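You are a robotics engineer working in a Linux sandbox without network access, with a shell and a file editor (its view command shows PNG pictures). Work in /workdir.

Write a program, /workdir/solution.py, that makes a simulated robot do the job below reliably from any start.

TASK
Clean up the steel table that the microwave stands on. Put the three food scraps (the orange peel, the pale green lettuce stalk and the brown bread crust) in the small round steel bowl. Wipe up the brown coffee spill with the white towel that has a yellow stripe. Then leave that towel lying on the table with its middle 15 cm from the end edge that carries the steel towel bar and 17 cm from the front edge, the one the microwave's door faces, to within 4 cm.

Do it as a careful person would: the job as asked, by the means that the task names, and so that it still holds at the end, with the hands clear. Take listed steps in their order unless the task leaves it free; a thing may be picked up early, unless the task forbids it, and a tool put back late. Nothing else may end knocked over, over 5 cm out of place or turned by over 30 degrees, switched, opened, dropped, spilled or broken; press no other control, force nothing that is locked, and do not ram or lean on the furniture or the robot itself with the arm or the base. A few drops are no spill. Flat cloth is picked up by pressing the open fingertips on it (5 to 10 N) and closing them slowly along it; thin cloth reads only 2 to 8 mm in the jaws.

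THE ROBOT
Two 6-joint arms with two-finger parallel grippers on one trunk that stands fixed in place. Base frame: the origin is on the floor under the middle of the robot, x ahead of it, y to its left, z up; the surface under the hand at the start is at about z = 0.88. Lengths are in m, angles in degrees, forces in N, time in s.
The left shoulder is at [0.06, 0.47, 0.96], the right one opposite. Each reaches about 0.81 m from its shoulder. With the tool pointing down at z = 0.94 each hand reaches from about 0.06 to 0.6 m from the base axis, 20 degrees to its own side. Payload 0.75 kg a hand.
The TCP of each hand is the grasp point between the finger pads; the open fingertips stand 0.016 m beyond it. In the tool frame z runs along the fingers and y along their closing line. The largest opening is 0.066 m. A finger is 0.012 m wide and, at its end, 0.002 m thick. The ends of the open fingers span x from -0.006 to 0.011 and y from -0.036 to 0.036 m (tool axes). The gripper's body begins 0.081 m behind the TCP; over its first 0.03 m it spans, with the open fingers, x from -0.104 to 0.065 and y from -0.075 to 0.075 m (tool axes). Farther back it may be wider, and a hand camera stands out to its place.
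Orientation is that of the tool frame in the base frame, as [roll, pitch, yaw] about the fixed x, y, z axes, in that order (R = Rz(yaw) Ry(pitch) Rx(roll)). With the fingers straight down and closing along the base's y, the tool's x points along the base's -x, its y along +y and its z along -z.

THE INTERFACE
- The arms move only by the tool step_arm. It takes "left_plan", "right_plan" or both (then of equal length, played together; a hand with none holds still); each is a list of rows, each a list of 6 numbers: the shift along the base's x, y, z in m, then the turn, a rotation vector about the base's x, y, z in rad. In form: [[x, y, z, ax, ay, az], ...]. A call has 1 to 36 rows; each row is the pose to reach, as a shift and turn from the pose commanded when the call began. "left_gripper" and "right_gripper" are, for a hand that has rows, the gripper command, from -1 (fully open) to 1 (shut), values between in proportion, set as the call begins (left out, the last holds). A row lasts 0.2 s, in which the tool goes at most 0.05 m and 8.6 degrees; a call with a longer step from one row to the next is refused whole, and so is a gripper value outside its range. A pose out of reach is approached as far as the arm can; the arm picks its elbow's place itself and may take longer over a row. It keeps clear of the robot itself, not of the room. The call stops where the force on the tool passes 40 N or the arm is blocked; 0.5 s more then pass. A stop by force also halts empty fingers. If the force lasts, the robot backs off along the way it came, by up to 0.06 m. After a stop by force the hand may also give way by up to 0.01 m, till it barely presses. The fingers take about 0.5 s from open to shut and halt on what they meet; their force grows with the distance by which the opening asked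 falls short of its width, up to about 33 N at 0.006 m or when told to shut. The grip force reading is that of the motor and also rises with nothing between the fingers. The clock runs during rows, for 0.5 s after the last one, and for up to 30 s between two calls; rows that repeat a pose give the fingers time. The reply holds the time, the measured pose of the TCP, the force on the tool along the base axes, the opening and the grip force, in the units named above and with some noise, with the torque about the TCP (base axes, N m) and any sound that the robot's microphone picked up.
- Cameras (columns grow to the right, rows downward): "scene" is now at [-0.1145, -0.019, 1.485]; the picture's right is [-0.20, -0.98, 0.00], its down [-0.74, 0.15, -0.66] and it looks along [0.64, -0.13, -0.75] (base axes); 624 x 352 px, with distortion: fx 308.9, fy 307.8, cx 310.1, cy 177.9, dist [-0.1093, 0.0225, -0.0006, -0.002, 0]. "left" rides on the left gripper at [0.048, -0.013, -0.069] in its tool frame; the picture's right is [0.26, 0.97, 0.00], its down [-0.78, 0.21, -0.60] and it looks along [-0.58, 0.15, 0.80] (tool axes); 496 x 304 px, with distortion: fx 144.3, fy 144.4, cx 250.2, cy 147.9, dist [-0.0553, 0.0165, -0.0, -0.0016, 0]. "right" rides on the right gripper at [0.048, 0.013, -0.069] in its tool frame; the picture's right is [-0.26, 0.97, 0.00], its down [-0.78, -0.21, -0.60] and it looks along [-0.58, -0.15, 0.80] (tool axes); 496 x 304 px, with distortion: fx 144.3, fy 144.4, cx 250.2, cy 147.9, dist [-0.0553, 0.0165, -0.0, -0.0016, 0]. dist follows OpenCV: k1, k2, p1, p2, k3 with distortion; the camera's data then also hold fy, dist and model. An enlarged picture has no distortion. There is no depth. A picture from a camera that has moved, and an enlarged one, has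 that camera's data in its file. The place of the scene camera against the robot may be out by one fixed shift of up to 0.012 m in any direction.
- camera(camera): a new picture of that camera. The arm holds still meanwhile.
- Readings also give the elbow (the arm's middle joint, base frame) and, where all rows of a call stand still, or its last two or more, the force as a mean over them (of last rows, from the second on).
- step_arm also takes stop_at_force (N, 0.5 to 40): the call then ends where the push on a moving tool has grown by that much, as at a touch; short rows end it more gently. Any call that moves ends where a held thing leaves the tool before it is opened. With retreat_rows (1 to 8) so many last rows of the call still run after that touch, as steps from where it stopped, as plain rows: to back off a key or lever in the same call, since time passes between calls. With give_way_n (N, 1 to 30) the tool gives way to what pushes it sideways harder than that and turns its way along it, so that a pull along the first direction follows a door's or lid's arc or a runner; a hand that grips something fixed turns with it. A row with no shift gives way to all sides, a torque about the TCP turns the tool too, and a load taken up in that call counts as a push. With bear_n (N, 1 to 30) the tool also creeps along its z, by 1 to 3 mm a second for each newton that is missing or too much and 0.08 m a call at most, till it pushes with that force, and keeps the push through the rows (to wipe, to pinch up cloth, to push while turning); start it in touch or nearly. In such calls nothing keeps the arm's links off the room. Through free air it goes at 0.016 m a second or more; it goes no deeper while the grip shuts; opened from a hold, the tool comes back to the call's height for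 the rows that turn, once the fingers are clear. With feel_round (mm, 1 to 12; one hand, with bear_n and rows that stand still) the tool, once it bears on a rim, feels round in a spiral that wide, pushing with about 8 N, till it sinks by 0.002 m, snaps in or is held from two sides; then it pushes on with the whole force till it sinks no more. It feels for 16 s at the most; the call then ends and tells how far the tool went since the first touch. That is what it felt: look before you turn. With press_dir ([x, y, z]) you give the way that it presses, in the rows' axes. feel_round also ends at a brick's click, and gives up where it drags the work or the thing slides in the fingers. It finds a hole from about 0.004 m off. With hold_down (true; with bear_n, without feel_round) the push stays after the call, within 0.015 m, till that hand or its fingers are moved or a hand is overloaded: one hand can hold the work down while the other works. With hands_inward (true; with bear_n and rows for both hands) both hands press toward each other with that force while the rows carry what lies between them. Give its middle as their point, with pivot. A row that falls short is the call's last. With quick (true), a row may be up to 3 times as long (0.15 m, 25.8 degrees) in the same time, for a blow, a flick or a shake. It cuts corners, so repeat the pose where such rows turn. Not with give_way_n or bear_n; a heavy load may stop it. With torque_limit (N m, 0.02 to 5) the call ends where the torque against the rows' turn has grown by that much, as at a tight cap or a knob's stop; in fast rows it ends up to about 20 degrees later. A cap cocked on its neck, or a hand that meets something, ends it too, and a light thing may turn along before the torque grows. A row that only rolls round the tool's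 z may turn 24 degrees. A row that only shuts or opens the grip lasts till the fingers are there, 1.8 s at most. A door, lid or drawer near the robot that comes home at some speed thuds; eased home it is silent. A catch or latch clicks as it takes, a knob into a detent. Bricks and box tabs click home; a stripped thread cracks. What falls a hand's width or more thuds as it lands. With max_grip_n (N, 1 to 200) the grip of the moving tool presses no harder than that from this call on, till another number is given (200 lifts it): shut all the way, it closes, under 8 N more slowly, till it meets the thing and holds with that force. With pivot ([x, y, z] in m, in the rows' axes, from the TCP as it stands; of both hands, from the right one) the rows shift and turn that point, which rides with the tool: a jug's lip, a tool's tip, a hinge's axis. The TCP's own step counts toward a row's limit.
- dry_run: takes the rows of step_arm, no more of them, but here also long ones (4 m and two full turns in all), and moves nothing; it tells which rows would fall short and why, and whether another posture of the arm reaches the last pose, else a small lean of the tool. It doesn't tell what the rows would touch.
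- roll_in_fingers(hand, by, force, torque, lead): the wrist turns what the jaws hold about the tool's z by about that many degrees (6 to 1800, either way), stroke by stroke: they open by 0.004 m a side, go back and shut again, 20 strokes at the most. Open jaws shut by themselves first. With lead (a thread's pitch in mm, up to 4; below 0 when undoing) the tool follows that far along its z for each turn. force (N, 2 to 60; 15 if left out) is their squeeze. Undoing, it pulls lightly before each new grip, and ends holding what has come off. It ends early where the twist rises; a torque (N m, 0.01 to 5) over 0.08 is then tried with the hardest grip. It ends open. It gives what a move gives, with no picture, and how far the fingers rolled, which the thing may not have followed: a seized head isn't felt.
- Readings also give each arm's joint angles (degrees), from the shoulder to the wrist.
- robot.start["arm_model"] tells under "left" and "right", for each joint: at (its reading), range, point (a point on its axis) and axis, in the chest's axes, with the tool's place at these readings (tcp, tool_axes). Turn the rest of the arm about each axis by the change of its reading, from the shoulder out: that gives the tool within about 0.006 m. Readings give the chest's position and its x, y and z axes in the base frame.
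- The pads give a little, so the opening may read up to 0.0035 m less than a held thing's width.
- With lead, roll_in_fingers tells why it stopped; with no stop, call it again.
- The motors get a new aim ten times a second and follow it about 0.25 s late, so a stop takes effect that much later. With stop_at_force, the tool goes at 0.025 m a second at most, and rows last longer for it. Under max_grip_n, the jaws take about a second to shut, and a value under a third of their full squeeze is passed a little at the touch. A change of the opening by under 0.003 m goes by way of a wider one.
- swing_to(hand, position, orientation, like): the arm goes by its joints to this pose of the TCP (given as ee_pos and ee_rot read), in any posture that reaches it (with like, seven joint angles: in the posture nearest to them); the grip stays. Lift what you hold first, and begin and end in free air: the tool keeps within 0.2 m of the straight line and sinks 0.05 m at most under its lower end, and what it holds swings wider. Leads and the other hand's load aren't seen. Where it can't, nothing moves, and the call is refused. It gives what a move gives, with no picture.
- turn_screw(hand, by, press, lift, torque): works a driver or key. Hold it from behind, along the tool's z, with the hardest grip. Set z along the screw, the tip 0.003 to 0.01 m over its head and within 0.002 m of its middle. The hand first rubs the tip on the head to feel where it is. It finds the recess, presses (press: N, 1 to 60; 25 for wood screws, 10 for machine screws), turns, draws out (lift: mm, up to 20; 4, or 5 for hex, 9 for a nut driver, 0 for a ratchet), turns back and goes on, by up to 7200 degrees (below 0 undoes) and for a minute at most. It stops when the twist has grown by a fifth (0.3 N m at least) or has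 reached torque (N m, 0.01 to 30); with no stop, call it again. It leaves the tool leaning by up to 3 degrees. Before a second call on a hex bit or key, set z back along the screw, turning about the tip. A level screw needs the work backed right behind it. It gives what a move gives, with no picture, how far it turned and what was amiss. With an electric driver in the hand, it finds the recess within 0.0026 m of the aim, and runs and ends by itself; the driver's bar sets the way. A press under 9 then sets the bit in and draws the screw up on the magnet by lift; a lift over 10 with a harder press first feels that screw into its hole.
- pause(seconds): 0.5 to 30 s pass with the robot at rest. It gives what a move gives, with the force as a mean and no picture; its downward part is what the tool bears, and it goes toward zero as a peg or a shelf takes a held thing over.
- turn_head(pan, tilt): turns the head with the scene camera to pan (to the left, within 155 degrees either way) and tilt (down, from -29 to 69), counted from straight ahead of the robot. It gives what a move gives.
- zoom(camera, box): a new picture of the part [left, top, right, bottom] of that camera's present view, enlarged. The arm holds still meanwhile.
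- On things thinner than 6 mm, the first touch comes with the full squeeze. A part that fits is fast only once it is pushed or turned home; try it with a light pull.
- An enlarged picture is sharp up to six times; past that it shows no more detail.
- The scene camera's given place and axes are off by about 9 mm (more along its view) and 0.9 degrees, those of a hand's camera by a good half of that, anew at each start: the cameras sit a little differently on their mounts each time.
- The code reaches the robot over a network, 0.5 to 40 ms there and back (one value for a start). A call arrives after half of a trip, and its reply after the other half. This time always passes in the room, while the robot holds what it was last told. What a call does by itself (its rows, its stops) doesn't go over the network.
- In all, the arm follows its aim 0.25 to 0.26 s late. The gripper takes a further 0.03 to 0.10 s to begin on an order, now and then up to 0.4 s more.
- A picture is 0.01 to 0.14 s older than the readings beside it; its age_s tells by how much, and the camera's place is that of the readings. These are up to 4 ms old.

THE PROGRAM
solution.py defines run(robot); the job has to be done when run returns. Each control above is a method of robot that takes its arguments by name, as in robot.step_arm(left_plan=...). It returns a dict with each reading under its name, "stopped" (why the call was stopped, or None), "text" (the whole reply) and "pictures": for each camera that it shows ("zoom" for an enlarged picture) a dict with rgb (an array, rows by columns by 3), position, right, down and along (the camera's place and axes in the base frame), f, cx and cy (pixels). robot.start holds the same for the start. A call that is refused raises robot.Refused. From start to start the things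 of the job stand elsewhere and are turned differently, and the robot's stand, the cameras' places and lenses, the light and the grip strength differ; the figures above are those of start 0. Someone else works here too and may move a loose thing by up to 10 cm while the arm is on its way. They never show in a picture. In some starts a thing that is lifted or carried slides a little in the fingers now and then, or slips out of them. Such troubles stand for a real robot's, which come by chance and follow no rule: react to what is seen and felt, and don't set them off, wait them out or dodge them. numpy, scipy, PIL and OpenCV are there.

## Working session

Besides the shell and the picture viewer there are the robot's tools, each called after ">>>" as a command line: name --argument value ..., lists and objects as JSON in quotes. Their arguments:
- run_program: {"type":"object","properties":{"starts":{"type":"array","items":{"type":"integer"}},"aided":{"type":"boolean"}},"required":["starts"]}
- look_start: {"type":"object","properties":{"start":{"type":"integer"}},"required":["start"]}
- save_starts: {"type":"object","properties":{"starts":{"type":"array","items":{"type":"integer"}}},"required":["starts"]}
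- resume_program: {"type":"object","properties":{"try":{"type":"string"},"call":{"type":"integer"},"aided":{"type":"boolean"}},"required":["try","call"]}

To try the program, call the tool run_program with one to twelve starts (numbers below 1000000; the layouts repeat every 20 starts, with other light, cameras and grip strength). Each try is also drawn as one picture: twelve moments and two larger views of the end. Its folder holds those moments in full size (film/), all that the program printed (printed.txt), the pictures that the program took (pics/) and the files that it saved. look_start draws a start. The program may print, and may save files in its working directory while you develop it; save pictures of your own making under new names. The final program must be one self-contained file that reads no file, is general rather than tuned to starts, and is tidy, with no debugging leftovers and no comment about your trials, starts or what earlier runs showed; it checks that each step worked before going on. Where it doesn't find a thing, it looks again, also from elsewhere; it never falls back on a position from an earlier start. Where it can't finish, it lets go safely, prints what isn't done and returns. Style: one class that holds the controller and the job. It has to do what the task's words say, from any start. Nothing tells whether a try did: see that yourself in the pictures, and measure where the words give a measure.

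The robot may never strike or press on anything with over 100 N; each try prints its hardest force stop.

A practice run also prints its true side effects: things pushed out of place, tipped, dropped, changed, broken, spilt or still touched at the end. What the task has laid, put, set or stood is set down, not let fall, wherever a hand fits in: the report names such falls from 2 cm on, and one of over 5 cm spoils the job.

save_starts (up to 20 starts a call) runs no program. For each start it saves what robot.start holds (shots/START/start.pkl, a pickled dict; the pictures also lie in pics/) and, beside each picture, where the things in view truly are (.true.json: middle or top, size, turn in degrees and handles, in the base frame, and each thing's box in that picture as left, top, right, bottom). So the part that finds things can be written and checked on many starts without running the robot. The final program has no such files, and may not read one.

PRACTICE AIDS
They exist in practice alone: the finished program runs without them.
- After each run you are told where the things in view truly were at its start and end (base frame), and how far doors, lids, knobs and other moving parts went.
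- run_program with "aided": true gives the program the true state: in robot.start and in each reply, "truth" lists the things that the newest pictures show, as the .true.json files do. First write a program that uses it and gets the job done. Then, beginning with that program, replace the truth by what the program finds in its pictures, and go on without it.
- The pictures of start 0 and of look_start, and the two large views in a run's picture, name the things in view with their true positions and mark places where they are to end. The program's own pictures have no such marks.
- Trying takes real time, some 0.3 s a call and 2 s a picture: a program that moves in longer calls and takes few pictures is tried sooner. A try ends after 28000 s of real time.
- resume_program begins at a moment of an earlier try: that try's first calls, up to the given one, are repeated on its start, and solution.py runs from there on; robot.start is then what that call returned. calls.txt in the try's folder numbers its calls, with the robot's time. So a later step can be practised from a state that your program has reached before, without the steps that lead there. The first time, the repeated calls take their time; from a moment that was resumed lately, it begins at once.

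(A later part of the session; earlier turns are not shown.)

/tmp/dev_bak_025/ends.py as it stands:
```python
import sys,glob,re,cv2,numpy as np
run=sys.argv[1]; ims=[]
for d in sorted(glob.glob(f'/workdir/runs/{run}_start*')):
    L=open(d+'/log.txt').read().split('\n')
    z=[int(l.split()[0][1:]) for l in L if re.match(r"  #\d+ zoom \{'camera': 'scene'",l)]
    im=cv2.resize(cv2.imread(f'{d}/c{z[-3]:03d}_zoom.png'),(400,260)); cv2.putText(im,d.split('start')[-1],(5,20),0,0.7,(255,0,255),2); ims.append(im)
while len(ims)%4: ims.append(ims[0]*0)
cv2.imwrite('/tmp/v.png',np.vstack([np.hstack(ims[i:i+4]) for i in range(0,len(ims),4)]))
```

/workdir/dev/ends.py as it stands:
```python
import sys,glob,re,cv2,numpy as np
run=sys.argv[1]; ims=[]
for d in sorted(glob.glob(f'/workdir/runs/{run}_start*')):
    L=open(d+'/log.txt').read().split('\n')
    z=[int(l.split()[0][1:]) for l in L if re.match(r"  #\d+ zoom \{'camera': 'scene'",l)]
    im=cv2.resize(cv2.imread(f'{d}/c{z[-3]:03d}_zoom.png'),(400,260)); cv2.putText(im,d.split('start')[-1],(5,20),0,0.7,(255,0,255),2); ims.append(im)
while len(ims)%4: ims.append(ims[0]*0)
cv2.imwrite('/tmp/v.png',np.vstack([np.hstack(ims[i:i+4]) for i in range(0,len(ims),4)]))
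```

```bash
cd /workdir && cat dev/p1_vision.py
```

```text
    # ------------------------------------------------------------------ picture geometry

    @staticmethod
    def unit(degrees):
        angle = np.radians(degrees)
        return np.stack([np.cos(angle), np.sin(angle)], axis=-1)

    @staticmethod
    def bearing(vector):
        return np.degrees(np.arctan2(vector[..., 1], vector[..., 0]))

    @staticmethod
    def wrap(degrees, period=360):
        return (degrees + period / 2) % period - period / 2

    @staticmethod
    def at_height(xy, z):
        xy = np.asarray(xy, float)
        return np.concatenate([xy, np.broadcast_to(z, xy.shape[:-1])[..., None]], axis=-1)

    def to_base(self, uv):
        return self.corner + np.asarray(uv) @ self.axes

    def to_table(self, xy):
        return (np.asarray(xy)[..., :2] - self.corner) @ self.axes.T

    def on_table(self, xy, margin=0.0):
        uv = self.to_table(xy)
        return np.all((uv > margin) & (uv < np.array(TABLE_SIZE) - margin), axis=-1)

    @staticmethod
    def project(pic, points):
        """Pixels of points; those that the lens cannot see land far outside the picture."""
        d = points - pic["position"]
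        depth = np.maximum(d @ pic["along"], 1e-3)
        x, y = d @ pic["right"] / depth, d @ pic["down"] / depth
        r2 = x * x + y * y
        k1, k2, p1, p2 = pic.get("dist", np.zeros(5))[:4]
        k = 1 + k1 * r2 + k2 * r2 * r2
        px = np.stack([pic["f"] * (x * k + 2 * p1 * x * y + p2 * (r2 + 2 * x * x)) + pic["cx"],
                       pic.get("fy", pic["f"]) * (y * k + p1 * (r2 + 2 * y * y) + 2 * p2 * x * y)
                       + pic["cy"]], axis=-1)
        return np.clip(px, -2e4, 2e4)

    @staticmethod
    def rays(pic, pixels):
        lens = np.array([[pic["f"], 0, pic["cx"]], [0, pic.get("fy", pic["f"]), pic["cy"]], [0, 0, 1]])
        flat = cv2.undistortPoints(np.array(pixels, float).reshape(-1, 1, 2), lens,
                                   np.array(pic.get("dist", np.zeros(5)), float))[:, 0]
        return flat[:, :1] * pic["right"] + flat[:, 1:] * pic["down"] + pic["along"]

    def on_plane(self, pic, pixels, z):
        """Where the rays of pixels meet the level plane at z (far away if they never do)."""
        rays = self.rays(pic, pixels)
        reach = (z - pic["position"][2]) / np.minimum(rays[:, 2:], -1e-3)
        return pic["position"][:2] + rays[:, :2] * reach

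    def sample(self, pic, image, xy, z):
        """The image's values at a grid of places on a level plane, and which of them it shows."""
        px = self.project(pic, self.at_height(xy, z)).astype(np.float32)
        height, width = image.shape[:2]
        seen = np.all((px > 1) & (px < [width - 2, height - 2]), axis=-1)
        return cv2.remap(image, px[..., 0], px[..., 1], cv2.INTER_LINEAR,
                         borderMode=cv2.BORDER_REPLICATE), seen

    @staticmethod
    def grid(first, second):
        return np.stack(np.meshgrid(first, second), axis=-1)

    def outline_mask(self, pic, points):
        mask = np.zeros(pic["rgb"].shape[:2], np.uint8)
        hull = cv2.convexHull(self.project(pic, points).round().astype(np.int32))
        return cv2.fillConvexPoly(mask, hull, 1) > 0

    @staticmethod
    def smoothed(pic, sigma=0.8):
        return cv2.GaussianBlur(pic["rgb"].astype(np.float32), (0, 0), sigma)

    def balanced(self, pic):
        """Red, green and blue, with the colour cast taken out by way of the grey steel."""
        rgb = self.smoothed(pic)
        top, low = rgb.max(axis=2), rgb.min(axis=2)
        grey = (low > 0.7 * top) & (top > 70) & (top < 245)
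        if grey.sum() > 500:
            cast = np.median(rgb[grey] / rgb[grey].mean(axis=1, keepdims=True), axis=0)
            rgb = rgb / np.clip(cast, 0.9, 1.1).astype(np.float32)
        return cv2.split(rgb)

    @staticmethod
    def blobs(mask, least):
        count, labels, stats, _ = cv2.connectedComponentsWithStats(mask.astype(np.uint8))
        return [labels == i for i in range(1, count) if stats[i, cv2.CC_STAT_AREA] >= least]

    @staticmethod
    def opened(mask):
        return cv2.morphologyEx(mask.astype(np.uint8), cv2.MORPH_OPEN, np.ones((3, 3))) > 0

    @staticmethod
    def pixels_of(mask):
        return np.argwhere(mask)[:, ::-1].astype(float)

    def outline_on_plane(self, pic, mask, z):
        outlines = cv2.findContours(mask.astype(np.uint8), cv2.RETR_EXTERNAL, cv2.CHAIN_APPROX_NONE)[0]
        return self.on_plane(pic, max(outlines, key=len)[:, 0], z).astype(np.float32)

    # ------------------------------------------------------------------ calibration by straight edges

    def find_edges(self, pic, hand=None):
        """Straight edges as pairs of rays to their ends, leaving out those of a hand's own fingers."""
        scale = 260 if hand else 1.5 * pic["f"]
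        middle = np.array([500, 320])
        flat = (self.grid(*map(np.arange, 2 * middle)) - middle) / scale
        frame = np.array([pic["right"], pic["down"]])
        px = self.project(pic, pic["position"] + flat @ frame + pic["along"]).astype(np.float32)
        grey = np.sqrt(255 * pic["rgb"].mean(axis=2, dtype=np.float32))
        straightened = cv2.remap(grey, px, None, cv2.INTER_CUBIC, borderMode=cv2.BORDER_REPLICATE)
        lines = cv2.createLineSegmentDetector(cv2.LSD_REFINE_STD, 0.6).detect(np.uint8(straightened.clip(0, 255)))[0]
        ends = (np.reshape([] if lines is None else lines, (-1, 2, 2)) - middle) / scale
        rays = ends @ frame + pic["along"]
        px = self.project(pic, pic["position"] + rays.mean(axis=1))
        keep = np.all((px > 3) & (px < np.array(grey.shape[::-1]) - 4), axis=1)
        keep &= np.linalg.norm(ends[:, 0] - ends[:, 1], axis=1) > 22 / scale
        if hand:
            x, y = (ends.mean(axis=1) * [1 if hand == "left" else -1, 1]).T
            keep &= ~((x < -0.32 - 0.33 * y) & (y > -0.45)) & ~((x > 0.25 + 0.1 * y) & (y > 0.3 * x - 0.39))
        return rays[keep] / np.linalg.norm(rays[keep], axis=-1, keepdims=True)

    def fit_angles(self, views, spread):
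        """The turns about given axes that make the edges of (edges, axes) views run along the table or upright."""
        rays = np.concatenate([edges for edges, _ in views])
        turns = np.concatenate([np.broadcast_to(axes, (len(edges), *axes.shape)) for edges, axes in views])
        directions = np.vstack([self.at_height(self.axes, 0.0), UP[:3]])
        normals = np.cross(rays[:, 0], rays[:, 1])
        length = np.linalg.norm(normals, axis=1, keepdims=True)
        normals, noise = normals / length, 0.005 + 0.0012 / length
        scale = noise * np.sqrt(np.maximum(1 - (rays.mean(axis=1) @ directions.T) ** 2, 0.06))

        def misfits(angles):
            turned = Rotation.from_rotvec(angles @ turns).apply(normals)
            slopes = np.cross(turned[:, None], directions) @ turns.transpose(0, 2, 1)
            return turned @ directions.T / scale, slopes / scale[..., None]

        misfit, slopes = misfits(np.zeros(len(spread)))
        longest = np.argsort(-length[:, 0])[:300]
        trials = np.array(list(itertools.product(*[np.linspace(-2.7, 2.7, 19) * wide if wide > 0.015 else [0]
                                                   for wide in spread])))
        off = abs(misfit[longest, :, None] + slopes[longest] @ trials.T).min(axis=1) / (1 + 0.008 / noise[longest])
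        votes = (np.exp(-off ** 2 / 2) * length[longest]).sum(axis=0) - 0.03 * ((trials / spread) ** 2).sum(axis=1)
        angles = trials[votes.argmax()]
        for tolerance in (3, 2.5, 2, 1.5, 1.5, 1.5):
            misfit, slopes = misfits(angles)
            nearest = np.arange(len(rays)), abs(misfit).argmin(axis=1)
            weighted = slopes[nearest].T / (1 + (misfit[nearest] / tolerance) ** 2) ** 2 / len(views) ** 0.5
            angles = angles - np.linalg.solve(weighted @ slopes[nearest] + np.diag(spread ** -2),
                                              weighted @ misfit[nearest] + angles / spread ** 2)
        return angles

    @staticmethod
    def corrected(pic, error, pivot):
        """The picture with its camera shifted, and turned about a pivot."""
        turn = Rotation.from_rotvec(error[3:])
        return dict(pic, position=pivot + turn.apply(pic["position"] - pivot) + error[:3],
                    **{axis: turn.apply(np.array(pic[axis])) for axis in ("right", "down", "along")})

    # ------------------------------------------------------------------ table and microwave

    def find_displays(self, pic):
        """Rays to light blue digits on black within the robot's surroundings."""
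        red, green, blue = cv2.split(self.smoothed(pic, 1.2))
        lit = (np.minimum(green, blue) - red > 18) & (green > 0.8 * blue) & (green > 70)
        found = []
        for blob in self.blobs(cv2.dilate(lit.astype(np.uint8), np.ones((7, 7))), 80):
            around = cv2.dilate(blob.astype(np.uint8), np.ones((7, 7))) > blob
            pixel = self.pixels_of(blob & lit).mean(axis=0)
            place = self.on_plane(pic, pixel, DISPLAY_Z)[0]
            if np.median(green[around]) < 60 and np.linalg.norm(place) < 1.5:
                found.append((place, self.rays(pic, pixel)[0]))
        return found

    def find_table(self, pic):
        """Fit the front and end edges of a bright top around the microwave's display."""
        steel = np.log(self.smoothed(pic).min(axis=2) + 10)
        us, vs = np.arange(-0.75, 0.75, 0.01), np.arange(-0.65, 0.55, 0.01)
        corners = self.grid(us, vs)
        plausible = np.all(corners < -0.18, axis=-1)
        best = (0.85, None, None)
        for (anchor, _), turn in itertools.product(self.find_displays(pic), range(0, 360, 2)):
            axes = self.unit(np.array([turn + 90, turn]))
            if anchor @ axes[1] < 0.2:
                continue
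            view, seen = self.sample(pic, steel, anchor + corners @ axes, TABLE_Z)
            across = np.clip(np.roll(view, -1, 1) - np.roll(view, 1, 1), -0.7, 0.7) * seen
            inward = np.clip(np.roll(view, -1, 0) - np.roll(view, 1, 0), -0.7, 0.7) * seen
            front = cv2.blur(inward, (70, 1), anchor=(0, 0))
            end = cv2.blur(across, (1, 55), anchor=(0, 0))
            top = cv2.blur(view, (70, 15), anchor=(0, 0))
            score = (front + end + 0.5 * np.minimum(top - 4.6, 0.2)) * plausible
            at = np.unravel_index(score.argmax(), score.shape)
            if score[at] > best[0]:
                best = (score[at], anchor + corners[at] @ axes, axes)
        if best[1] is not None:
            self.corner, self.axes = best[1:]
        return best[1] is not None

    def refine_table(self, pic):
        """Lay both edges exactly on the step from the bright top to what lies around it."""
        steel = np.log(self.smoothed(pic).min(axis=2) + 10)
        offsets = np.arange(-0.03, 0.03, 0.001)
        strips = (self.grid(np.arange(0.03, 0.7, 0.005), offsets),
                  self.grid(np.arange(0.03, 0.45, 0.005), offsets)[..., ::-1])
        best = None
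        for turn in self.bearing(self.axes[1]) + np.arange(-3, 3.1, 0.25):
            axes = self.unit(np.array([turn + 90, turn]))
            score, shift = 0, []
            for strip in strips:
                view, seen = self.sample(pic, steel, self.corner + strip @ axes, TABLE_Z)
                steps = (np.clip(view[6:] - view[:-6], -1, 1) * seen[3:-3]).mean(axis=1)
                score += steps.max()
                shift.append(offsets[3 + steps.argmax()])
            if best is None or score > best[0]:
                best = (score, self.corner + np.array(shift[::-1]) @ axes, axes)
        self.corner, self.axes = best[1:]

    def find_microwave(self, wide, close):
        """The (u, v) of the display on the microwave's front, from the front's black lower edge."""
        displays = [d for d in self.find_displays(wide) if self.on_table(d[0])]
        if not displays:
            return None
        place, ray = displays[0]
        u, v = self.to_table(place)
        vs = np.arange(v - 0.05, v + 0.05, 0.001)
        strip = self.to_base(self.grid(np.arange(u, u + 0.35, 0.005), vs))
        view, seen = self.sample(close, np.log(self.smoothed(close).mean(axis=2) + 5), strip, TABLE_Z + 0.005)
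        steps = (np.clip(view[:-10] - view[10:], -1, 1) * seen[5:-5]).mean(axis=1)
        front = vs[5 + steps.argmax()]
        along = self.axes @ ray[:2]
        return np.array([u + (front - v) * along[0] / along[1], front])

    # ------------------------------------------------------------------ loose things

    def find_bowl(self, pic, near, span):
        """The middle of the bowl's rim within span of a place, and how much of the rim shows."""
        step = 0.002
        count = int((span + BOWL_RADIUS) / step) + 4
        offsets = self.grid(*[np.arange(-count, count + 1) * step] * 2)
        size = int(BOWL_RADIUS / step) + 3
        spokes = offsets[count - size:count + size + 1, count - size:count + size + 1] @ [1, 1j]
        ring = np.exp(-((abs(spokes) - BOWL_RADIUS) / step) ** 2 / 2)
        ring = ring / ring.sum() * np.exp(2j * np.angle(spokes))
        bright = np.log(self.smoothed(pic, 0.6).mean(axis=2) + 20)
        view, seen = self.sample(pic, bright, near + offsets, TABLE_Z + BOWL_HEIGHT)
        slope = cv2.Sobel(view, cv2.CV_64F, 1, 0) + 1j * cv2.Sobel(view, cv2.CV_64F, 0, 1)
        edges = slope ** 2 / (abs(slope) ** 2 + 0.3 ** 2) * seen
        score = cv2.filter2D(edges.real, -1, ring.real) + cv2.filter2D(edges.imag, -1, ring.imag)
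        score *= (np.linalg.norm(offsets, axis=-1) < span) & self.on_table(near + offsets)
        at = np.unravel_index(score.argmax(), score.shape)
        return near + offsets[at], score[at]

    def bowl_mask(self, pic, bowl):
        circle = self.unit(np.arange(0, 360, 10))
        return self.outline_mask(pic, np.vstack([
            self.at_height(bowl + (BOWL_RADIUS + 0.003) * circle, TABLE_Z + BOWL_HEIGHT),
            self.at_height(bowl + 0.058 * circle, TABLE_Z + 0.02),
            self.at_height(bowl + 0.04 * circle, TABLE_Z)]))

    def food_colours(self, pic):
        """Masks of pale green and of orange to brown."""
        red, green, blue = self.balanced(pic)
        yellow = (green - blue) / (green + 15)
        bleached = (green > 0.88 * green.max()) & (2 * green - red - blue > 0.08 * green) & (green > red)
        pale_green = (green > 0.97 * red) & (yellow > 0.17) & (green > 40) | bleached
        warm = ((yellow > 0.27) & (green <= 0.97 * red) & (green > 0.52 * red) & (red > 50)
                & (green - blue > 0.7 * (red - green)))
        return pale_green, warm

    def find_scraps(self, pic, hidden=False):
        """Scraps as rectangles around their lit tops, outside the hidden part of the picture."""
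        red, green, blue = self.balanced(pic)
        hidden = np.broadcast_to(hidden, red.shape)
        cut = cv2.dilate(np.pad(hidden, 1, constant_values=True).astype(np.uint8), np.ones((5, 5)))[1:-1, 1:-1] > 0
        pale_green, warm = self.food_colours(pic)
        found = []
        for mask, shade in itertools.product((pale_green | warm, pale_green, warm), (0.62, 0.3, 0.8)):
            for blob in self.blobs(self.opened(mask & ~hidden), 40):
                top = self.opened(blob & (green > shade * np.percentile(green[blob], 75)))
                if top.sum() < 30:
                    continue
                outline = self.outline_on_plane(pic, top, TABLE_Z + SCRAP_HEIGHT - 0.003)
                middle, size, turn = cv2.minAreaRect(outline)
                pallor = np.median(blue[top] / (green[top] + 1))
                stripe = pallor < 0.27 and np.median(green[top] / red[top]) > 0.85
                if (self.on_table(middle, -0.02) and not stripe and 0.01 < min(size) < 0.055
                        and 0.024 < max(size) < 0.075 and cv2.contourArea(outline) > 0.68 * size[0] * size[1]
                        and all(np.linalg.norm(other["xy"] - middle) > 0.022 for other in found)):
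                    found.append({"xy": np.array(middle), "turn": turn + 90 * (size[1] > size[0]),
                                  "size": np.sort(size)[::-1] + 0.002, "whole": not (blob & cut).any(),
                                  "whitish": pallor > 0.84})
        return found

    @staticmethod
    def strip_through(places):
        """The length and middle of a strip of places, and the directions along and across it."""
        along, across = np.linalg.eigh(np.cov(places.T))[1].T[::-1]
        middle = places.mean(axis=0)
        ends = np.percentile((places - middle) @ along, [0.5, 99.5])
        return ends[1] - ends[0], middle + along * ends.mean(), along, across

    def find_stripe(self, pic):
        """The longest yellow strip on the table, with the pieces that ripples have cut off from it."""
        red, green, blue = self.balanced(pic)
        yellow = (blue < 0.36 * green) & (green > 0.76 * red) & (green < 1.1 * red) & (green > 70)
        pieces = [self.on_plane(pic, self.pixels_of(blob & yellow), TABLE_Z + 0.007)
                  for blob in self.blobs(cv2.dilate(yellow.astype(np.uint8), np.ones((5, 5))), 60)]
        strips = [(self.strip_through(piece), piece) for piece in pieces if self.on_table(piece.mean(axis=0), -0.02)]
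        strips = [(strip, piece) for strip, piece in strips if strip[0] < 0.3]
        if not strips:
            return None
        length, middle, along, across = max((strip for strip, _ in strips), key=lambda strip: strip[0])
        reach = [max(TOWEL_SIZE[0] + 0.02 - length / 2, length / 2), 0.035]
        stripe = self.strip_through(np.vstack([
            piece for _, piece in strips
            if np.all(np.percentile(abs((piece - middle) @ np.array([along, across]).T), 80, axis=0) < reach)]))
        return stripe if length > 0.065 and stripe[0] > 0.08 else None

    def find_towel(self, pic):
        """The towel's middle and turn, from its stripe and the side on which the cloth lies."""
        stripe = self.find_stripe(pic)
        if stripe is None:
            return None
        _, middle, along, across = stripe
        white = np.min(self.balanced(pic), axis=0)

        def likeness(side):
            patch = self.grid(np.linspace(-0.06, 0.06, 15), np.linspace(0.025, 0.125, 15))
            places = middle + patch @ np.array([along, side * across])
            view, seen = self.sample(pic, white, places, TABLE_Z + 0.005)
            level = np.percentile(view * seen * self.on_table(places), [15, 85])
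            known = self.towel_side is not None and side * across @ self.towel_side > 0.5
            return known, 2 * level[0] - level[1]

        self.towel_side = inward = max((1, -1), key=likeness) * across
        return {"xy": middle + STRIPE_TO_MIDDLE * inward, "turn": self.bearing(along), "inward": inward,
                "size": TOWEL_SIZE}

    def find_spill(self, pic):
        """The outline, in (u, v), of the largest dark brown patch on the table."""
        red, green, blue = self.balanced(pic)
        brown = (blue < 0.3 * red - 1) & (green < 0.6 * red) & (red > 12)
        best = (0.0006, None)
        for blob in self.blobs(self.opened(brown), 60):
            places = self.on_plane(pic, self.pixels_of(blob), TABLE_Z).astype(np.float32)
            outline = cv2.convexHull(places)[:, 0]
            area = cv2.contourArea(outline)
            if self.on_table(outline).all() and best[0] < area < 0.03:
                best = (area, self.to_table(outline))
        return best[1]
```

```bash
cd /workdir && cat dev/p2_plan.py
```

```text
    # ------------------------------------------------------------------ the arm among the things

    def tool_axes(self, poses):
        """The tool's x, y and z axes as rows."""
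        ahead, lean = self.unit(poses[..., 3]), np.radians(poses[..., 4:])
        return np.stack([np.concatenate([-ahead * np.cos(lean), -np.sin(lean)], axis=-1),
                         self.at_height(self.unit(poses[..., 3] + 90), 0.0),
                         np.concatenate([ahead * np.sin(lean), -np.cos(lean)], axis=-1)], axis=-2)

    def azimuth(self, hand, places):
        return self.bearing(places[..., :2] - self.shoulder[hand][:2])

    def unwound(self, hand, poses):
        """The poses with their headings within half a turn of the arm's own direction."""
        poses, azimuth = np.array(poses, float), self.azimuth(hand, poses)
        poses[..., 3] = azimuth + self.wrap(poses[..., 3] - azimuth)
        return poses

    def limbs(self, hand, poses):
        """The directions of upper arm, forearm and fingers."""
        fingers = self.tool_axes(poses)[..., 2, :]
        wrist = poses[..., :3] - WRIST_TO_TCP * fingers - self.shoulder[hand]
        span = np.linalg.norm(wrist, axis=-1)
        slope = np.arcsin(wrist[..., 2] / span) + np.arccos(
            np.clip((UPPER_ARM ** 2 + span ** 2 - FOREARM ** 2) / (2 * UPPER_ARM * span), -1, 1))
        upper = self.at_height(self.unit(self.bearing(wrist)) * np.cos(slope)[..., None], np.sin(slope))
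        return upper, (wrist - UPPER_ARM * upper) / FOREARM, fingers

    def jacobian(self, hand, poses):
        """For each joint from the base to the wrist, the shift and turn of the tool per rad."""
        upper, fore, fingers = self.limbs(hand, poses)
        from_wrist = WRIST_TO_TCP * fingers
        from_elbow = from_wrist + FOREARM * fore
        from_shoulder = from_elbow + UPPER_ARM * upper
        side = self.at_height(self.unit(self.bearing(from_shoulder - from_wrist) - 90), 0.0)
        bend = np.cross(fore, fingers)
        bend /= np.linalg.norm(bend, axis=-1, keepdims=True) + 1e-9
        axes = np.stack([np.broadcast_to(UP[:3], side.shape), side, side, fore, bend, fingers], axis=-2)
        levers = np.stack([from_shoulder, from_shoulder, from_elbow, from_wrist, from_wrist, from_wrist], axis=-2)
        return np.concatenate([np.cross(axes, levers), axes], axis=-1)

    def spare_reach(self, hand, poses):
        """How much farther the arm could stretch; below zero where a joint would pass its range."""
        upper, fore, fingers = self.limbs(hand, poses)
        wrist = UPPER_ARM * upper + FOREARM * fore
        pitch = np.degrees(np.arccos(np.clip(np.sum(fore * fingers, axis=-1), -1, 1)))
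        twist = self.wrap(poses[..., 3] - self.bearing(wrist))
        within = ((upper[..., 2] > 0.17) & (pitch > 15) & (pitch < 121) & (abs(twist) < 125)
                  & (np.hypot(wrist[..., 0], wrist[..., 1]) > 0.17))
        return np.where(within, UPPER_ARM + FOREARM - 0.004 - np.linalg.norm(wrist, axis=-1), -1.0)

    def balls(self, poses, shape):
        """Middles and radii of balls that ride with the tool."""
        return poses[..., None, :3] + shape[:, :3] @ self.tool_axes(poses), shape[:, 3]

    @staticmethod
    def finger_shape(opening):
        finger = FINGER + [0, opening / 2, 0, 0]
        return np.vstack([finger, finger * [1, -1, 1, 1]])

    @staticmethod
    def body_shape(hand):
        body = BODY.copy()
        body[CAMERA_BALL, 1] = -0.015 if hand == "left" else 0.015
        return body

    @staticmethod
    def box_gap(points, radii, low, high):
        beyond = np.maximum(low - points, points - high)
        gap = np.linalg.norm(np.maximum(beyond, 0), axis=-1) + np.minimum(beyond.max(axis=-1), 0)
        return (gap - radii).min(axis=-1)

    def slab_gap(self, points, radii, thing, height):
        """The gap to a flat rectangular thing on the table."""
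        local = (points[..., :2] - thing["xy"]) @ self.unit(thing["turn"] + np.array([0, 90])).T
        half = thing["size"] / 2
        return self.box_gap(self.at_height(local, points[..., 2]), radii,
                            np.r_[-half, 0], np.r_[half, TABLE_Z + height])

    def bowl_gap(self, points, radii):
        """The gap to the bowl's wall, which curves up from a flat bottom."""
        curve = BOWL_HEIGHT - 0.003
        out = np.maximum(np.linalg.norm(points[..., :2] - self.bowl["xy"], axis=-1) - (BOWL_RADIUS - curve), 0)
        over = points[..., 2] - TABLE_Z - BOWL_HEIGHT
        return (np.where(over < 0, abs(np.hypot(out, over) - curve), np.hypot(out - curve, over)) - radii).min(axis=-1)

    def furniture_gap(self, points, radii):
        """The gap to the microwave and to whatever stands beyond the table's far end."""
        local = self.at_height(self.to_table(points), points[..., 2])
        beyond = np.array([[[TABLE_SIZE[0] + 0.05, 0.1, 0], [2, 1, 1.12]]])
        boxes = np.vstack([MICROWAVE + np.r_[self.microwave, 0], beyond])
        return np.min([self.box_gap(local, radii, *box) for box in boxes], axis=0)

    def gaps(self, hand, poses, opening, target=None):
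        """The hand's gaps to the furniture, the table top, the bowl and the low things but the target."""
        body = self.body_shape(hand)
        points, radii = self.balls(poses, np.vstack([body, self.finger_shape(opening)]))
        low = [self.slab_gap(points, radii, scrap, SCRAP_HEIGHT) for scrap in self.scraps if scrap is not target]
        if self.towel is not None and self.towel is not target:
            low.append(self.slab_gap(points, radii, self.towel, 0.008))
        free = np.ones(poses.shape[:-1])
        return {"furniture": self.furniture_gap(points, radii),
                "table": (points[..., :len(body), 2] - body[:, 3]).min(axis=-1) - TABLE_Z,
                "bowl": free if self.bowl is None or self.bowl is target else self.bowl_gap(points, radii),
                "low": np.min(low + [free], axis=0)}

    @staticmethod
    def shortfall(value, wanted, scale):
        return (np.maximum(wanted - value, 0) / scale) ** 2

    def risk(self, hand, poses, opening, target=None, bowl_room=0.02):
        """A cost that grows as room and reach run out, and is infinite where they have."""
        gaps, spare = self.gaps(hand, poses, opening, target), self.spare_reach(hand, poses)
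        cost = (self.shortfall(gaps["furniture"], self.wanted_room, 0.007) + self.shortfall(gaps["table"], 0.02, 0.008)
                + self.shortfall(gaps["bowl"], bowl_room, 0.005) + self.shortfall(gaps["low"], 0.01, 0.004)
                + self.shortfall(spare, self.wanted_reach, 0.011))
        possible = (spare > 0.008) & (gaps["furniture"] > 0) & (gaps["table"] > 0.002) & (gaps["bowl"] > 0)
        return np.where(possible, cost, np.inf)

    # ------------------------------------------------------------------ planning

    @staticmethod
    def combinations(*choices):
        return [values.ravel() for values in np.meshgrid(*choices, indexing="ij")]

    def touching(self, xy, heading, lean):
        """Poses with the fingertips on the table on both sides of xy."""
        sin, cos = np.sin(np.radians(lean)), np.cos(np.radians(lean))
        return np.column_stack([xy - 0.011 * sin[:, None] * self.unit(heading),
                                TABLE_Z + 0.016 * cos + 0.011 * sin, heading, lean])

    def backed_off(self, poses):
        """The poses raised, and drawn back as far as the fingers lean."""
        poses = poses + (HOVER + 0.03) * UP
        poses[..., :2] -= 0.045 * np.sin(np.radians(poses[..., 4:])) * self.unit(poses[..., 3])
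        return poses

    def change(self, poses, earlier):
        """A cost for giving up an earlier plan."""
        if earlier is None:
            return 0.0
        return (self.wrap(poses[:, 3] - earlier[3]) / 15) ** 2 + ((poses[:, 4] - earlier[4]) / 10) ** 2

    def plan_grasp(self, hand, scrap, earlier=None):
        """The best (cost, pose, opening) to take a scrap."""
        side, skew, lean, short = self.combinations([0, 90, 180, 270], np.arange(-35, 36, 5),
                                                    np.arange(0, 53, 4), [-0.008, 0, 0.005, 0.01, 0.015])
        heading = scrap["turn"] + side + skew
        length = np.where(side % 180 == 0, *scrap["size"])
        poses = self.touching(scrap["xy"] - short[:, None] * self.unit(scrap["turn"] + side), heading, lean)
        cost = ((skew / 14) ** 2 + (lean / 35) ** 2 + (short / length * 6) ** 2 + self.change(poses, earlier)
                + (self.wrap(heading - self.azimuth(hand, poses)) / 90) ** 2)
        for failed_hand, pose in self.failed_grasps:
            if failed_hand == hand and np.linalg.norm(pose[:2] - scrap["xy"]) < 0.04:
                cost += 3 * np.exp(-(self.wrap(heading - pose[3]) / 20) ** 2)
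        usable = (self.spare_reach(hand, poses) > 0) & (short < 0.3 * length)
        poses, cost = poses[usable], cost[usable]
        best = (np.inf, None, None)
        for opening in (FULL_OPENING, 0.058, 0.05, 0.043) if len(poses) else ():
            slack = self.slab_gap(*self.balls(poses, self.finger_shape(opening)), scrap, SCRAP_HEIGHT)
            stages = np.array([poses, poses + HOVER * UP, self.backed_off(poses)])
            total = (cost + self.shortfall(slack, 0.014, 0.003) + np.where(slack > 0.004, 0, np.inf)
                     + self.risk(hand, stages, opening, scrap).max(axis=0))
            if total.min() < best[0]:
                best = (total.min(), self.unwound(hand, poses[total.argmin()]), opening)
        return best

    def load_shape(self, scrap, pose):
        """Balls in tool axes for a scrap gripped at this pose: its middle, then its corners."""
        corners = np.array([[0, 0], [1, 1], [1, -1], [-1, 1], [-1, -1]]) * (scrap["size"] - SCRAP_HEIGHT) / 2
        points = self.at_height(scrap["xy"] + corners @ self.unit(scrap["turn"] + np.array([0, 90])),
                                TABLE_Z + SCRAP_HEIGHT / 2)
        return np.column_stack([(points - pose[:3]) @ self.tool_axes(pose).T, np.full(5, SCRAP_HEIGHT / 2)])

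    def plan_drop(self, hand, load, earlier=None):
        """The best (cost, pose) to let go of a load low in the bowl, beside what lies there or is still to come."""
        bowl, offsets = self.bowl["xy"], np.arange(-0.025, 0.026, 0.0125)
        outward = self.unit(self.azimuth(hand, bowl) + np.array([0, 90]))
        twist, lean, far, aside = self.combinations(np.arange(-60, 61, 15), [0, 10, 20, 28, 35, 40, 45, 50, 55, 60, 65],
                                                    offsets, offsets)
        poses = np.column_stack([np.zeros((len(lean), 3)), self.azimuth(hand, bowl) + twist, lean])
        poses[:, :2] = bowl + np.column_stack([far, aside]) @ outward - self.balls(poses, load)[0][:, 0, :2]
        wanted = 0.025 if self.delivered < SCRAP_COUNT - 1 else 0.01
        cost = (((np.hypot(far, aside) - wanted) / 0.012) ** 2 + (twist / 60) ** 2 + (lean / 40) ** 2
                + self.change(poses, earlier))
        usable = self.spare_reach(hand, poses + CARRY_Z * UP) > 0
        if not usable.any():
            return np.inf, None
        poses, cost = poses[usable] + np.arange(CARRY_Z, TABLE_Z + 0.02, -0.006)[:, None, None] * UP, cost[usable]
        points, radii = self.balls(poses, load)
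        risk = self.risk(hand, poses, 2 * abs(load[:, 1]).max() + SCRAP_HEIGHT + 0.01, bowl_room=0.011)
        risk[self.bowl_gap(points, radii) < 0.001] = np.inf
        for other in self.in_bowl:
            risk[(np.linalg.norm(points[..., None, :] - np.r_[bowl, 0] - other, axis=-1) < SCRAP_HEIGHT).any(axis=(2, 3))] = np.inf
        height = points[..., 0, 2] - SCRAP_HEIGHT / 2 - TABLE_Z - 0.004
        total = cost + np.maximum.accumulate(risk) + np.where(height < 0.045, (height / 0.009) ** 2, np.inf)
        return total.min(), self.unwound(hand, poses[np.unravel_index(total.argmin(), total.shape)])

    def plan_relay(self, giver, taker, target=None):
        """The best (cost, pose) to set a scrap down on the table where the other hand can take it."""
        spots = self.to_base(self.grid(np.arange(0.06, 0.8, 0.025), np.arange(0.055, 0.3, 0.025)).reshape(-1, 2))
        headings, leans = np.arange(0, 360, 15), np.arange(0, 49, 8)
        index, heading, lean = self.combinations(np.arange(len(spots)), headings, leans)
        poses = self.touching(spots[index], heading, lean)
        costs = {}
        for hand in (giver, taker):
            cost = np.full(len(poses), np.inf)
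            usable = self.spare_reach(hand, poses) > 0
            cost[usable] = self.risk(hand, poses[usable], FULL_OPENING, target, 0.03) + (lean[usable] / 35) ** 2
            costs[hand] = cost.reshape(len(spots), len(headings), len(leans))
        taking = costs[taker].min(axis=2, keepdims=True)
        total = costs[giver] + np.minimum(taking, np.roll(taking, len(headings) // 2, axis=1))
        room = self.shortfall(self.to_table(spots)[:, 1], 0.1, 0.04)
        for thing, height in [(scrap, SCRAP_HEIGHT) for scrap in self.scraps] + [(self.towel, 0.008)]:
            if thing is not None and thing is not target:
                gap = self.slab_gap(self.at_height(spots, TABLE_Z)[:, None], 0.035, thing, height)
                room += self.shortfall(gap, 0.02, 0.005)
        total += room[:, None, None]
        return total.min(), self.unwound(giver, poses[total.argmin()])

    def plan_rim_hold(self, hand, shift):
        """The best (cost, pose) to hold the bowl by its rim and slide it this far over free table."""
        way = np.linspace(0, 1, 5)[:, None] * np.r_[shift, 0, 0, 0]
        places = self.at_height(self.bowl["xy"] + way[1:, :2], TABLE_Z)
        gaps = [self.slab_gap(places, 0.8 * BOWL_RADIUS, thing, SCRAP_HEIGHT)
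                for thing in (self.towel, *self.scraps) if thing is not None]
        if min(gaps + [self.furniture_gap(places, BOWL_RADIUS + 0.02)]) < 0 or not self.on_table(places[-1], 0.06):
            return np.inf, None
        spoke, side, lean = self.combinations(np.arange(0, 360, 15), [90, -90], [0, 10, 20, 30])
        rim = self.at_height(self.bowl["xy"] + BOWL_RADIUS * self.unit(spoke), TABLE_Z + BOWL_HEIGHT)
        poses = np.column_stack([rim, spoke + side, lean])
        cost = (self.risk(hand, poses + way[:, None], RIM_OPENING, self.bowl).max(axis=0) + (lean / 20) ** 2
                + (self.wrap(poses[:, 3] - self.azimuth(hand, poses)) / 60) ** 2)
        return cost.min(), self.unwound(hand, poses[cost.argmin()])

    def plan_room(self):
        """The hand and the shift of the bowl that give room to grasp, where all scraps left are hemmed in by it."""
        bowl = self.bowl

        def difficulty(shift):
            self.bowl = {"xy": bowl["xy"] + shift}
            cost = min(self.plan_grasp(hand, scrap)[0] for hand in HANDS for scrap in self.scraps)
            self.bowl = bowl
            return cost

        least, best = difficulty(0) - 8, None
        for far, turn in itertools.product((0.04, 0.08, 0.12), range(0, 360, 30)) if least > 8 else ():
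            shift = far * self.unit(turn)
            cost, hand = min((self.plan_rim_hold(hand, shift)[0], hand) for hand in HANDS)
            cost += far / 0.06 + self.shortfall(self.to_table(bowl["xy"] + shift), 0.1, 0.015).sum()
            cost += difficulty(shift) if cost < least else 0
            if cost < least:
                least, best = cost, (hand, shift)
        return best

    def plan_pinch(self, path):
        """The hand and the pose that can pinch the towel squarely at its middle and slide it along a path of (u, v)."""
        places, options = np.vstack([self.towel["xy"], self.to_base(path)]), []
        for hand, side, skew, lean in itertools.product(HANDS, range(0, 360, 90), (0, -10, 10), range(0, 33, 4)):
            heading = self.towel["turn"] + side + skew
            poses = self.touching(places, *np.outer([heading, lean], np.ones(len(places)))) + TOWEL_HEIGHT * UP
            twist = self.wrap(heading - self.azimuth(hand, poses[0]))
            cost = (self.risk(hand, poses, FULL_OPENING, self.towel).max() + ((lean - 16) / 16) ** 2
                    + (twist / 40) ** 2 + (skew / 7) ** 2)
            options.append((cost, hand, self.unwound(hand, poses[0])))
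        cost, hand, pose = min(options, key=lambda option: option[0])
        if np.isinf(cost):
            raise Trouble("no hand can slide the towel there")
        return hand, pose

    def plan_look(self, hand, spot):
        """A pose well clear of the furniture from which the hand's camera looks down on a spot, if there is one."""
        back, aside, lean = self.combinations([0.04, 0.1, 0.16], [0, 0.04, 0.08], [0, 15, 30])
        heading = np.full(len(lean), self.azimuth(hand, spot))
        places = spot - back[:, None] * self.unit(heading) - aside[:, None] * self.axes[1]
        poses = np.column_stack([self.at_height(places, SEARCH_Z), heading, lean])
        cost = (self.risk(hand, poses, FULL_OPENING) + (back + aside) / 0.05 + lean / 20
                + self.shortfall(self.gaps(hand, poses, FULL_OPENING)["furniture"], 0.075, 0.015))
        return poses[cost.argmin()] if cost.min() < 12 else None

    def plan_route(self, hand, start, goal, target=None):
        """Waypoints to the goal: straight, or round a corner where that leaves more room."""
        share, back, rise, lean = self.combinations([0.5, 0.1, 0.9], [0, 0.03, 0.07, 0.13], [0, 0.03, 0.08], [0, 1, 2])
        corners = start + share[:, None] * (goal - start) + rise[:, None] * UP
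        corners[:, :2] -= back[:, None] * self.axes[1]
        corners[:, 4] = np.choose(lean, [corners[:, 4], start[4], goal[4]])
        steps = np.linspace(0, 1, 16)[:, None, None]
        ways = np.concatenate([start + steps * (corners - start), corners + steps * (goal - corners)])
        gaps, spare = self.gaps(hand, ways, self.opening[hand], target), self.spare_reach(hand, ways)
        wanted = {"furniture": 0.04, "table": 0.02, "bowl": 0.02, "low": 0.02}
        cost = back / 0.05 + rise / 0.03 + 0.2 * (lean > 0) + 0.1 * (share != 0.5)
        cost += sum(self.shortfall(gaps[name], wanted[name], 0.004).mean(axis=0) for name in wanted)
        cost += self.shortfall(np.maximum(spare, -0.01), 0.035, 0.005).mean(axis=0)
        for name in ("furniture", "bowl"):
            cost[gaps[name].min(axis=0) < np.minimum(0.004, gaps[name][[0, -1]].min(axis=0) - 0.004)] = np.inf
        if self.load[hand] is not None:
            cost += 20 * (~self.on_table(ways, 0.04)).mean(axis=0)
        if np.isinf(cost.min()):
            raise Trouble("there is no free way for the hand")
        return [corners[cost.argmin()], goal]
```

```bash
cd /workdir && cat dev/p3_motion.py; cat dev/debug_tail.py; cat dev/ed.py; python3 dev/ends.py 028
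```

```text
    # ------------------------------------------------------------------ moving

    def reading(self, hand, name):
        return np.array(self.readings[f"{hand}_{name}"])

    def rotation(self, hand):
        return Rotation.from_euler("xyz", self.reading(hand, "ee_rot"), degrees=True)

    def misreading(self, hand, poses):
        """The shift and turn from where the tool is read to where it is."""
        return self.offsets[hand] @ self.jacobian(hand, poses)

    def pose(self, hand):
        error = np.zeros(6)
        for _ in range(3):
            _, across, fingers = (Rotation.from_rotvec(error[3:]) * self.rotation(hand)).as_matrix().T
            heading = self.bearing(across) - 90
            lean = np.degrees(np.arctan2(fingers[:2] @ self.unit(heading), -fingers[2]))
            pose = np.r_[self.reading(hand, "ee_pos") + error[:3], heading, lean]
            error = self.misreading(hand, pose)
        return self.unwound(hand, pose)

    def play(self, hand, rows, **options):
        """Run rows in as many calls as it takes, and tell why they were stopped, if they were."""
        places, turns = rows[:, :3], Rotation.from_rotvec(rows[:, 3:])
        place, turn = np.zeros(3), Rotation.identity()
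        for first in range(0, len(rows), 36):
            part = slice(first, first + 36)
            plan = np.column_stack([places[part] - place, (turns[part] * turn.inv()).as_rotvec()])
            try:
                self.readings = self.robot.step_arm(**{f"{hand}_plan": plan.tolist()}, **options)
            except self.robot.Refused as refusal:
                raise Trouble(f"a move was refused ({refusal})") from refusal
            if self.readings["stopped"] or "bear_n" in options:
                self.lead[hand], self.trend[hand] = np.zeros(2), np.zeros(2)
            if self.readings["stopped"]:
                return self.readings["stopped"]
            place, turn = places[part][-1], turns[part][-1]
        return None

    @staticmethod
    def in_steps(corners, stride):
        """Points along a line of corners, at most a stride and 6 degrees apart."""
        points = [corners[0]]
        for start, end in zip(corners, corners[1:]):
            count = max(np.linalg.norm((end - start)[:3]) / stride, np.linalg.norm((end - start)[3:]) / 6, 1)
            points.extend(np.linspace(start, end, int(np.ceil(count)) + 1)[1:])
        return np.array(points)

    def leads(self, hand, poses):
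        """Shifts and turns by which the aim runs ahead of the poses, for sag and friction in shoulder and elbow."""
        upper, fore = (np.arctan2(limb[:, 2], np.linalg.norm(limb[:, :2], axis=1))
                       for limb in self.limbs(hand, poses)[:2])
        reaches = np.linalg.norm(poses[1:, :2] - self.shoulder[hand][:2], axis=1)
        angles = [self.lead[hand]]
        for move, reach in zip(np.degrees(np.diff([upper, fore - upper])).T, reaches):
            self.trend[hand] = np.clip(self.trend[hand] + move / 0.7, -1, 1)
            wanted = SAG * (reach - SAG_FROM) + FRICTION_LAG * reach * self.trend[hand]
            limit = 0.6 if len(angles) > 1 else 2.2
            angles.append(angles[-1] + np.clip(wanted - angles[-1], -limit, limit))
        self.lead[hand] = angles[-1]
        leads = (np.radians(angles)[..., None] * self.jacobian(hand, poses)[:, 1:3]).sum(axis=1)
        return np.vstack([leads[1], leads[1:]]) - leads[0]

    def follow(self, hand, waypoints, stride=0.035, led=True, **options):
        self.parked[hand] = False
        poses = self.in_steps([self.pose(hand), *waypoints], stride)
        aims = (self.leads(hand, poses) if led else 0) - self.misreading(hand, poses)
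        frames = Rotation.from_matrix(self.tool_axes(poses).transpose(0, 2, 1))
        turns = Rotation.from_rotvec(aims[:, 3:]) * frames * self.rotation(hand).inv()
        rows = np.hstack([poses[:, :3] + aims[:, :3] - self.reading(hand, "ee_pos"), turns.as_rotvec()])
        if np.linalg.norm(rows[0, 3:]) > 0.08:
            rows = np.vstack([rows[0] / 2, rows])
        stopped = self.play(hand, rows, **options)
        if stopped:
            self.give_up(hand, stopped)

    def give_up(self, hand, stopped):
        """End a move that was stopped, and from now on leave more of what was short."""
        if "left the tool" in stopped:
            self.load[hand] = None
            raise Trouble(f"what the {hand} hand held slipped out")
        pose = self.pose(hand)
        if self.spare_reach(hand, pose) < self.wanted_reach:
            self.wanted_reach += 0.015
        if self.microwave is not None and self.gaps(hand, pose, FULL_OPENING)["furniture"] < self.wanted_room:
            self.wanted_room += 0.01
        raise Trouble(f"the {hand} hand was stopped ({stopped})")

    def shift(self, hand, by):
        """Move without turning."""
        self.follow(hand, [self.pose(hand) + np.r_[by, 0, 0]], 0.015)

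    def settle(self, hand, goal, tolerance):
        """Make up for what the soft joints fall short by; the height matters least."""
        for _ in range(4):
            error = (goal - self.pose(hand))[:3]
            if np.linalg.norm(error * [1, 1, 0.5]) < tolerance:
                return
            self.shift(hand, error * min(0.85, 0.03 / np.linalg.norm(error)))
        if np.linalg.norm((goal - self.pose(hand))[:3]) > 0.02:
            raise Trouble(f"the {hand} hand does not get to its place")

    def rest_pose(self, hand, azimuth):
        """Drawn in close to the shoulder and high, where the arm can swing freely."""
        return np.r_[self.shoulder[hand][:2] + PARK_RADIUS * self.unit(azimuth), PARK_Z, azimuth, 0]

    def swing(self, hand, start, end):
        return [self.rest_pose(hand, azimuth) for azimuth in np.linspace(start, end, int(abs(end - start) / 17) + 2)]

    def travel(self, hand, goal, target=None, tolerance=0.008):
        """Go to a pose over the table by a free way."""
        start, way = self.pose(hand), []
        if self.parked[hand]:
            way = self.swing(hand, self.azimuth(hand, start), self.azimuth(hand, goal))
            start = way[-1]
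        self.follow(hand, way + self.plan_route(hand, start, goal, target), 0.035 if self.load[hand] is None else 0.025)
        self.settle(hand, goal, tolerance)

    def park(self, hand):
        """Draw the arm in and swing it outward, out of the scene camera's view."""
        if self.parked[hand]:
            return
        here = self.pose(hand)
        way = self.swing(hand, self.azimuth(hand, here), 70 if hand == "left" else -70)
        if self.microwave is not None and here[2] < PARK_Z - 0.08:
            way = self.plan_route(hand, here, way[0]) + way[1:]
        self.follow(hand, way)
        self.parked[hand] = True

    def set_opening(self, hand, opening, rows=2, **options):
        self.opening[hand] = opening = float(np.clip(opening, 0, FULL_OPENING))
        options[f"{hand}_gripper"] = 1 - 2 * opening / FULL_OPENING
        return self.play(hand, np.zeros((rows, 6)), **options)

    def sink(self, hand, pose):
        """Creep down to a pose, or until something bears the hand; tell the height that is left."""
        idle = 0
        for _ in range(25):
            error = (pose - self.pose(hand))[:3]
            if -error[2] < 0.002 or idle >= 9:
                break
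            rows = np.zeros((int(np.clip(-error[2] / 0.003, 3, 5)), 6))
            if -error[2] > 0.017 and not idle:
                rows[:, :2] = np.clip(0.7 * error[:2], -0.003, 0.003)
            stopped = self.play(hand, rows, bear_n=3, press_dir=DOWN)
            if stopped:
                self.give_up(hand, stopped)
            idle = idle + len(rows) if (pose - self.pose(hand))[2] - error[2] < 0.0012 else 0
        return self.pose(hand)[2] - pose[2]

    def rise(self, hand, height):
        """Go straight up by about this much."""
        goal = self.pose(hand)[2] + height
        for _ in range(3):
            short = goal - self.pose(hand)[2]
            if short < 0.006:
                return
            self.shift(hand, [0, 0, short + 0.003])


import time as _time, traceback as _tb
_log=open('log.txt','w'); np.set_printoptions(precision=4,suppress=True,linewidth=250)
def LOG(*a): print(*a,file=_log,flush=True)
class _Proxy:
    def __init__(s,r): s._r=r; s.start=r.start; s.Refused=r.Refused; s.n=0
    def __getattr__(s,name):
        f=getattr(s._r,name)
        def g(**kw):
            s.n+=1; r=f(**kw)
            if name=='step_arm':
                h='left' if 'left_plan' in kw else 'right'; p=np.array(kw[h+'_plan'])
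                extra=[l for l in r['text'].split('\n') if not l.startswith(('t:','stops so far','left_','right_','chest','head pan','left joints','right joints'))]
                LOG(f"  #{s.n} t{r['t']:.1f} {h[0]} n{len(p)} d{(p[-1,:3]*1e3).round(0)}",{k:(round(v,2) if isinstance(v,float) else v) for k,v in kw.items() if 'plan' not in k and k!='press_dir'} or '',r[h+'_ee_pos'],r[h+'_ee_rot'],'F',r[h+'_contact_force'],'w',r[h+'_grip_width'],r[h+'_grip_force'],'STOP '+str(r['stopped'])[:75] if r['stopped'] else '',' '.join(x for x in extra if not x.startswith('stopped'))[:160])
            else: LOG(f"  #{s.n} {name} {kw}")
            if name in('camera','zoom'):
                import json as _j
                for k,p in r['pictures'].items():
                    cv2.imwrite(f'c{s.n:03d}_{k}.png',p['rgb'][...,::-1]); _j.dump({a:(b.tolist() if isinstance(b,np.ndarray) else b) for a,b in p.items() if a!='rgb'},open(f'c{s.n:03d}_{k}.json','w'))
            if name in('camera','zoom') and r.get('truth'):
                LOG('      truth',[(t['name'][:6],t['centre'],t.get('yaw')) for t in r['truth'] if 'micro' not in t['name']])
            return r
        return g
def _short(x):
    if isinstance(x,dict): return 'pic' if 'rgb' in x else {k:_short(v) for k,v in x.items() if k not in('shape','inward','whitish')}
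    if isinstance(x,(list,tuple)): return [_short(v) for v in x]
    if isinstance(x,np.ndarray): return x.round(4).tolist() if x.size<8 else f'arr{x.shape}'
    if isinstance(x,(float,np.floating)): return round(float(x),4)
    if callable(x): return 'fn'
    if isinstance(x,np.bool_): return bool(x)
    return x
def _trace(name,after=None):
    f=getattr(TableCleaner,name,None)
    if f is None: return
    def g(self,*a,**k):
        try: r=f(self,*a,**k)
        except Trouble as e:
            LOG(name,'TROUBLE',e); raise
        LOG(name,_short(a),'->',_short(r),_short(after(self)) if after else ''); return r
    setattr(TableCleaner,name,g)
_trace('locate_table',lambda s:(s.corner,s.axes[1],s.microwave)); _trace('survey',lambda s:(s.bowl,s.towel,s.scraps))
_trace('put_in_bowl',lambda s:[p[0] for p in s.in_bowl]); _trace('lay_towel',lambda s:s.to_table(s.towel['xy'])); _trace('check_bowl',lambda s:s.bowl); _trace('check_scrap',lambda s:s.head_error[:2]); _trace('calibrate',lambda s:{h:np.degrees(s.offsets[h][[0,3,4,5]]).round(1) for h in HANDS}); _trace('level_head',lambda s:np.degrees(s.head_error[3:]).round(2))
for _n in 'choose_scrap plan_room slide_bowl switch_to pick_up set_down free_hand travel pinch_towel find_stain check_towel find_towel find_stripe towel_stays release_towel plan_pinch plan_drop_ sink'.split(): _trace(_n)
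_fb=TableCleaner.find_bowl
def _fb2(self,pic,near,span):
    r=_fb(self,pic,near,span); LOG('   find_bowl',_short(near),span,'->',_short(r)); return r
TableCleaner.find_bowl=_fb2
_lo=TableCleaner.sink
def _lo2(self,hand,pose):
    if self.load[hand] is not None and self.bowl and np.linalg.norm(pose[:2]-self.bowl['xy'])<0.06:
        LOG('ABOVE',hand,_short(self.pose(hand)),_short(self.bowl['xy'])); self.robot.camera(camera=hand)
    return _lo(self,hand,pose)
TableCleaner.sink=_lo2
def run(robot):
    t=_time.time(); p=_Proxy(robot); c=TableCleaner(p)
    try: c.run()
    except Exception: print(_tb.format_exc()[-900:])
    print('real',round(_time.time()-t),'sim',c.readings['t'],'calls',p.n)
def sub(path,a,b):
    s=open('/workdir/dev/'+path).read(); assert s.count(a)==1,(path,s.count(a),a); open('/workdir/dev/'+path,'w').write(s.replace(a,b))
def swap(path,first,following,new):
    """replace from the line starting `first` up to `following` (None = end)"""
    s=open('/workdir/dev/'+path).read(); i=s.index(first); j=len(s) if following is None else s.index(following,i+1)
    open('/workdir/dev/'+path,'w').write(s[:i]+new+s[j:])
```

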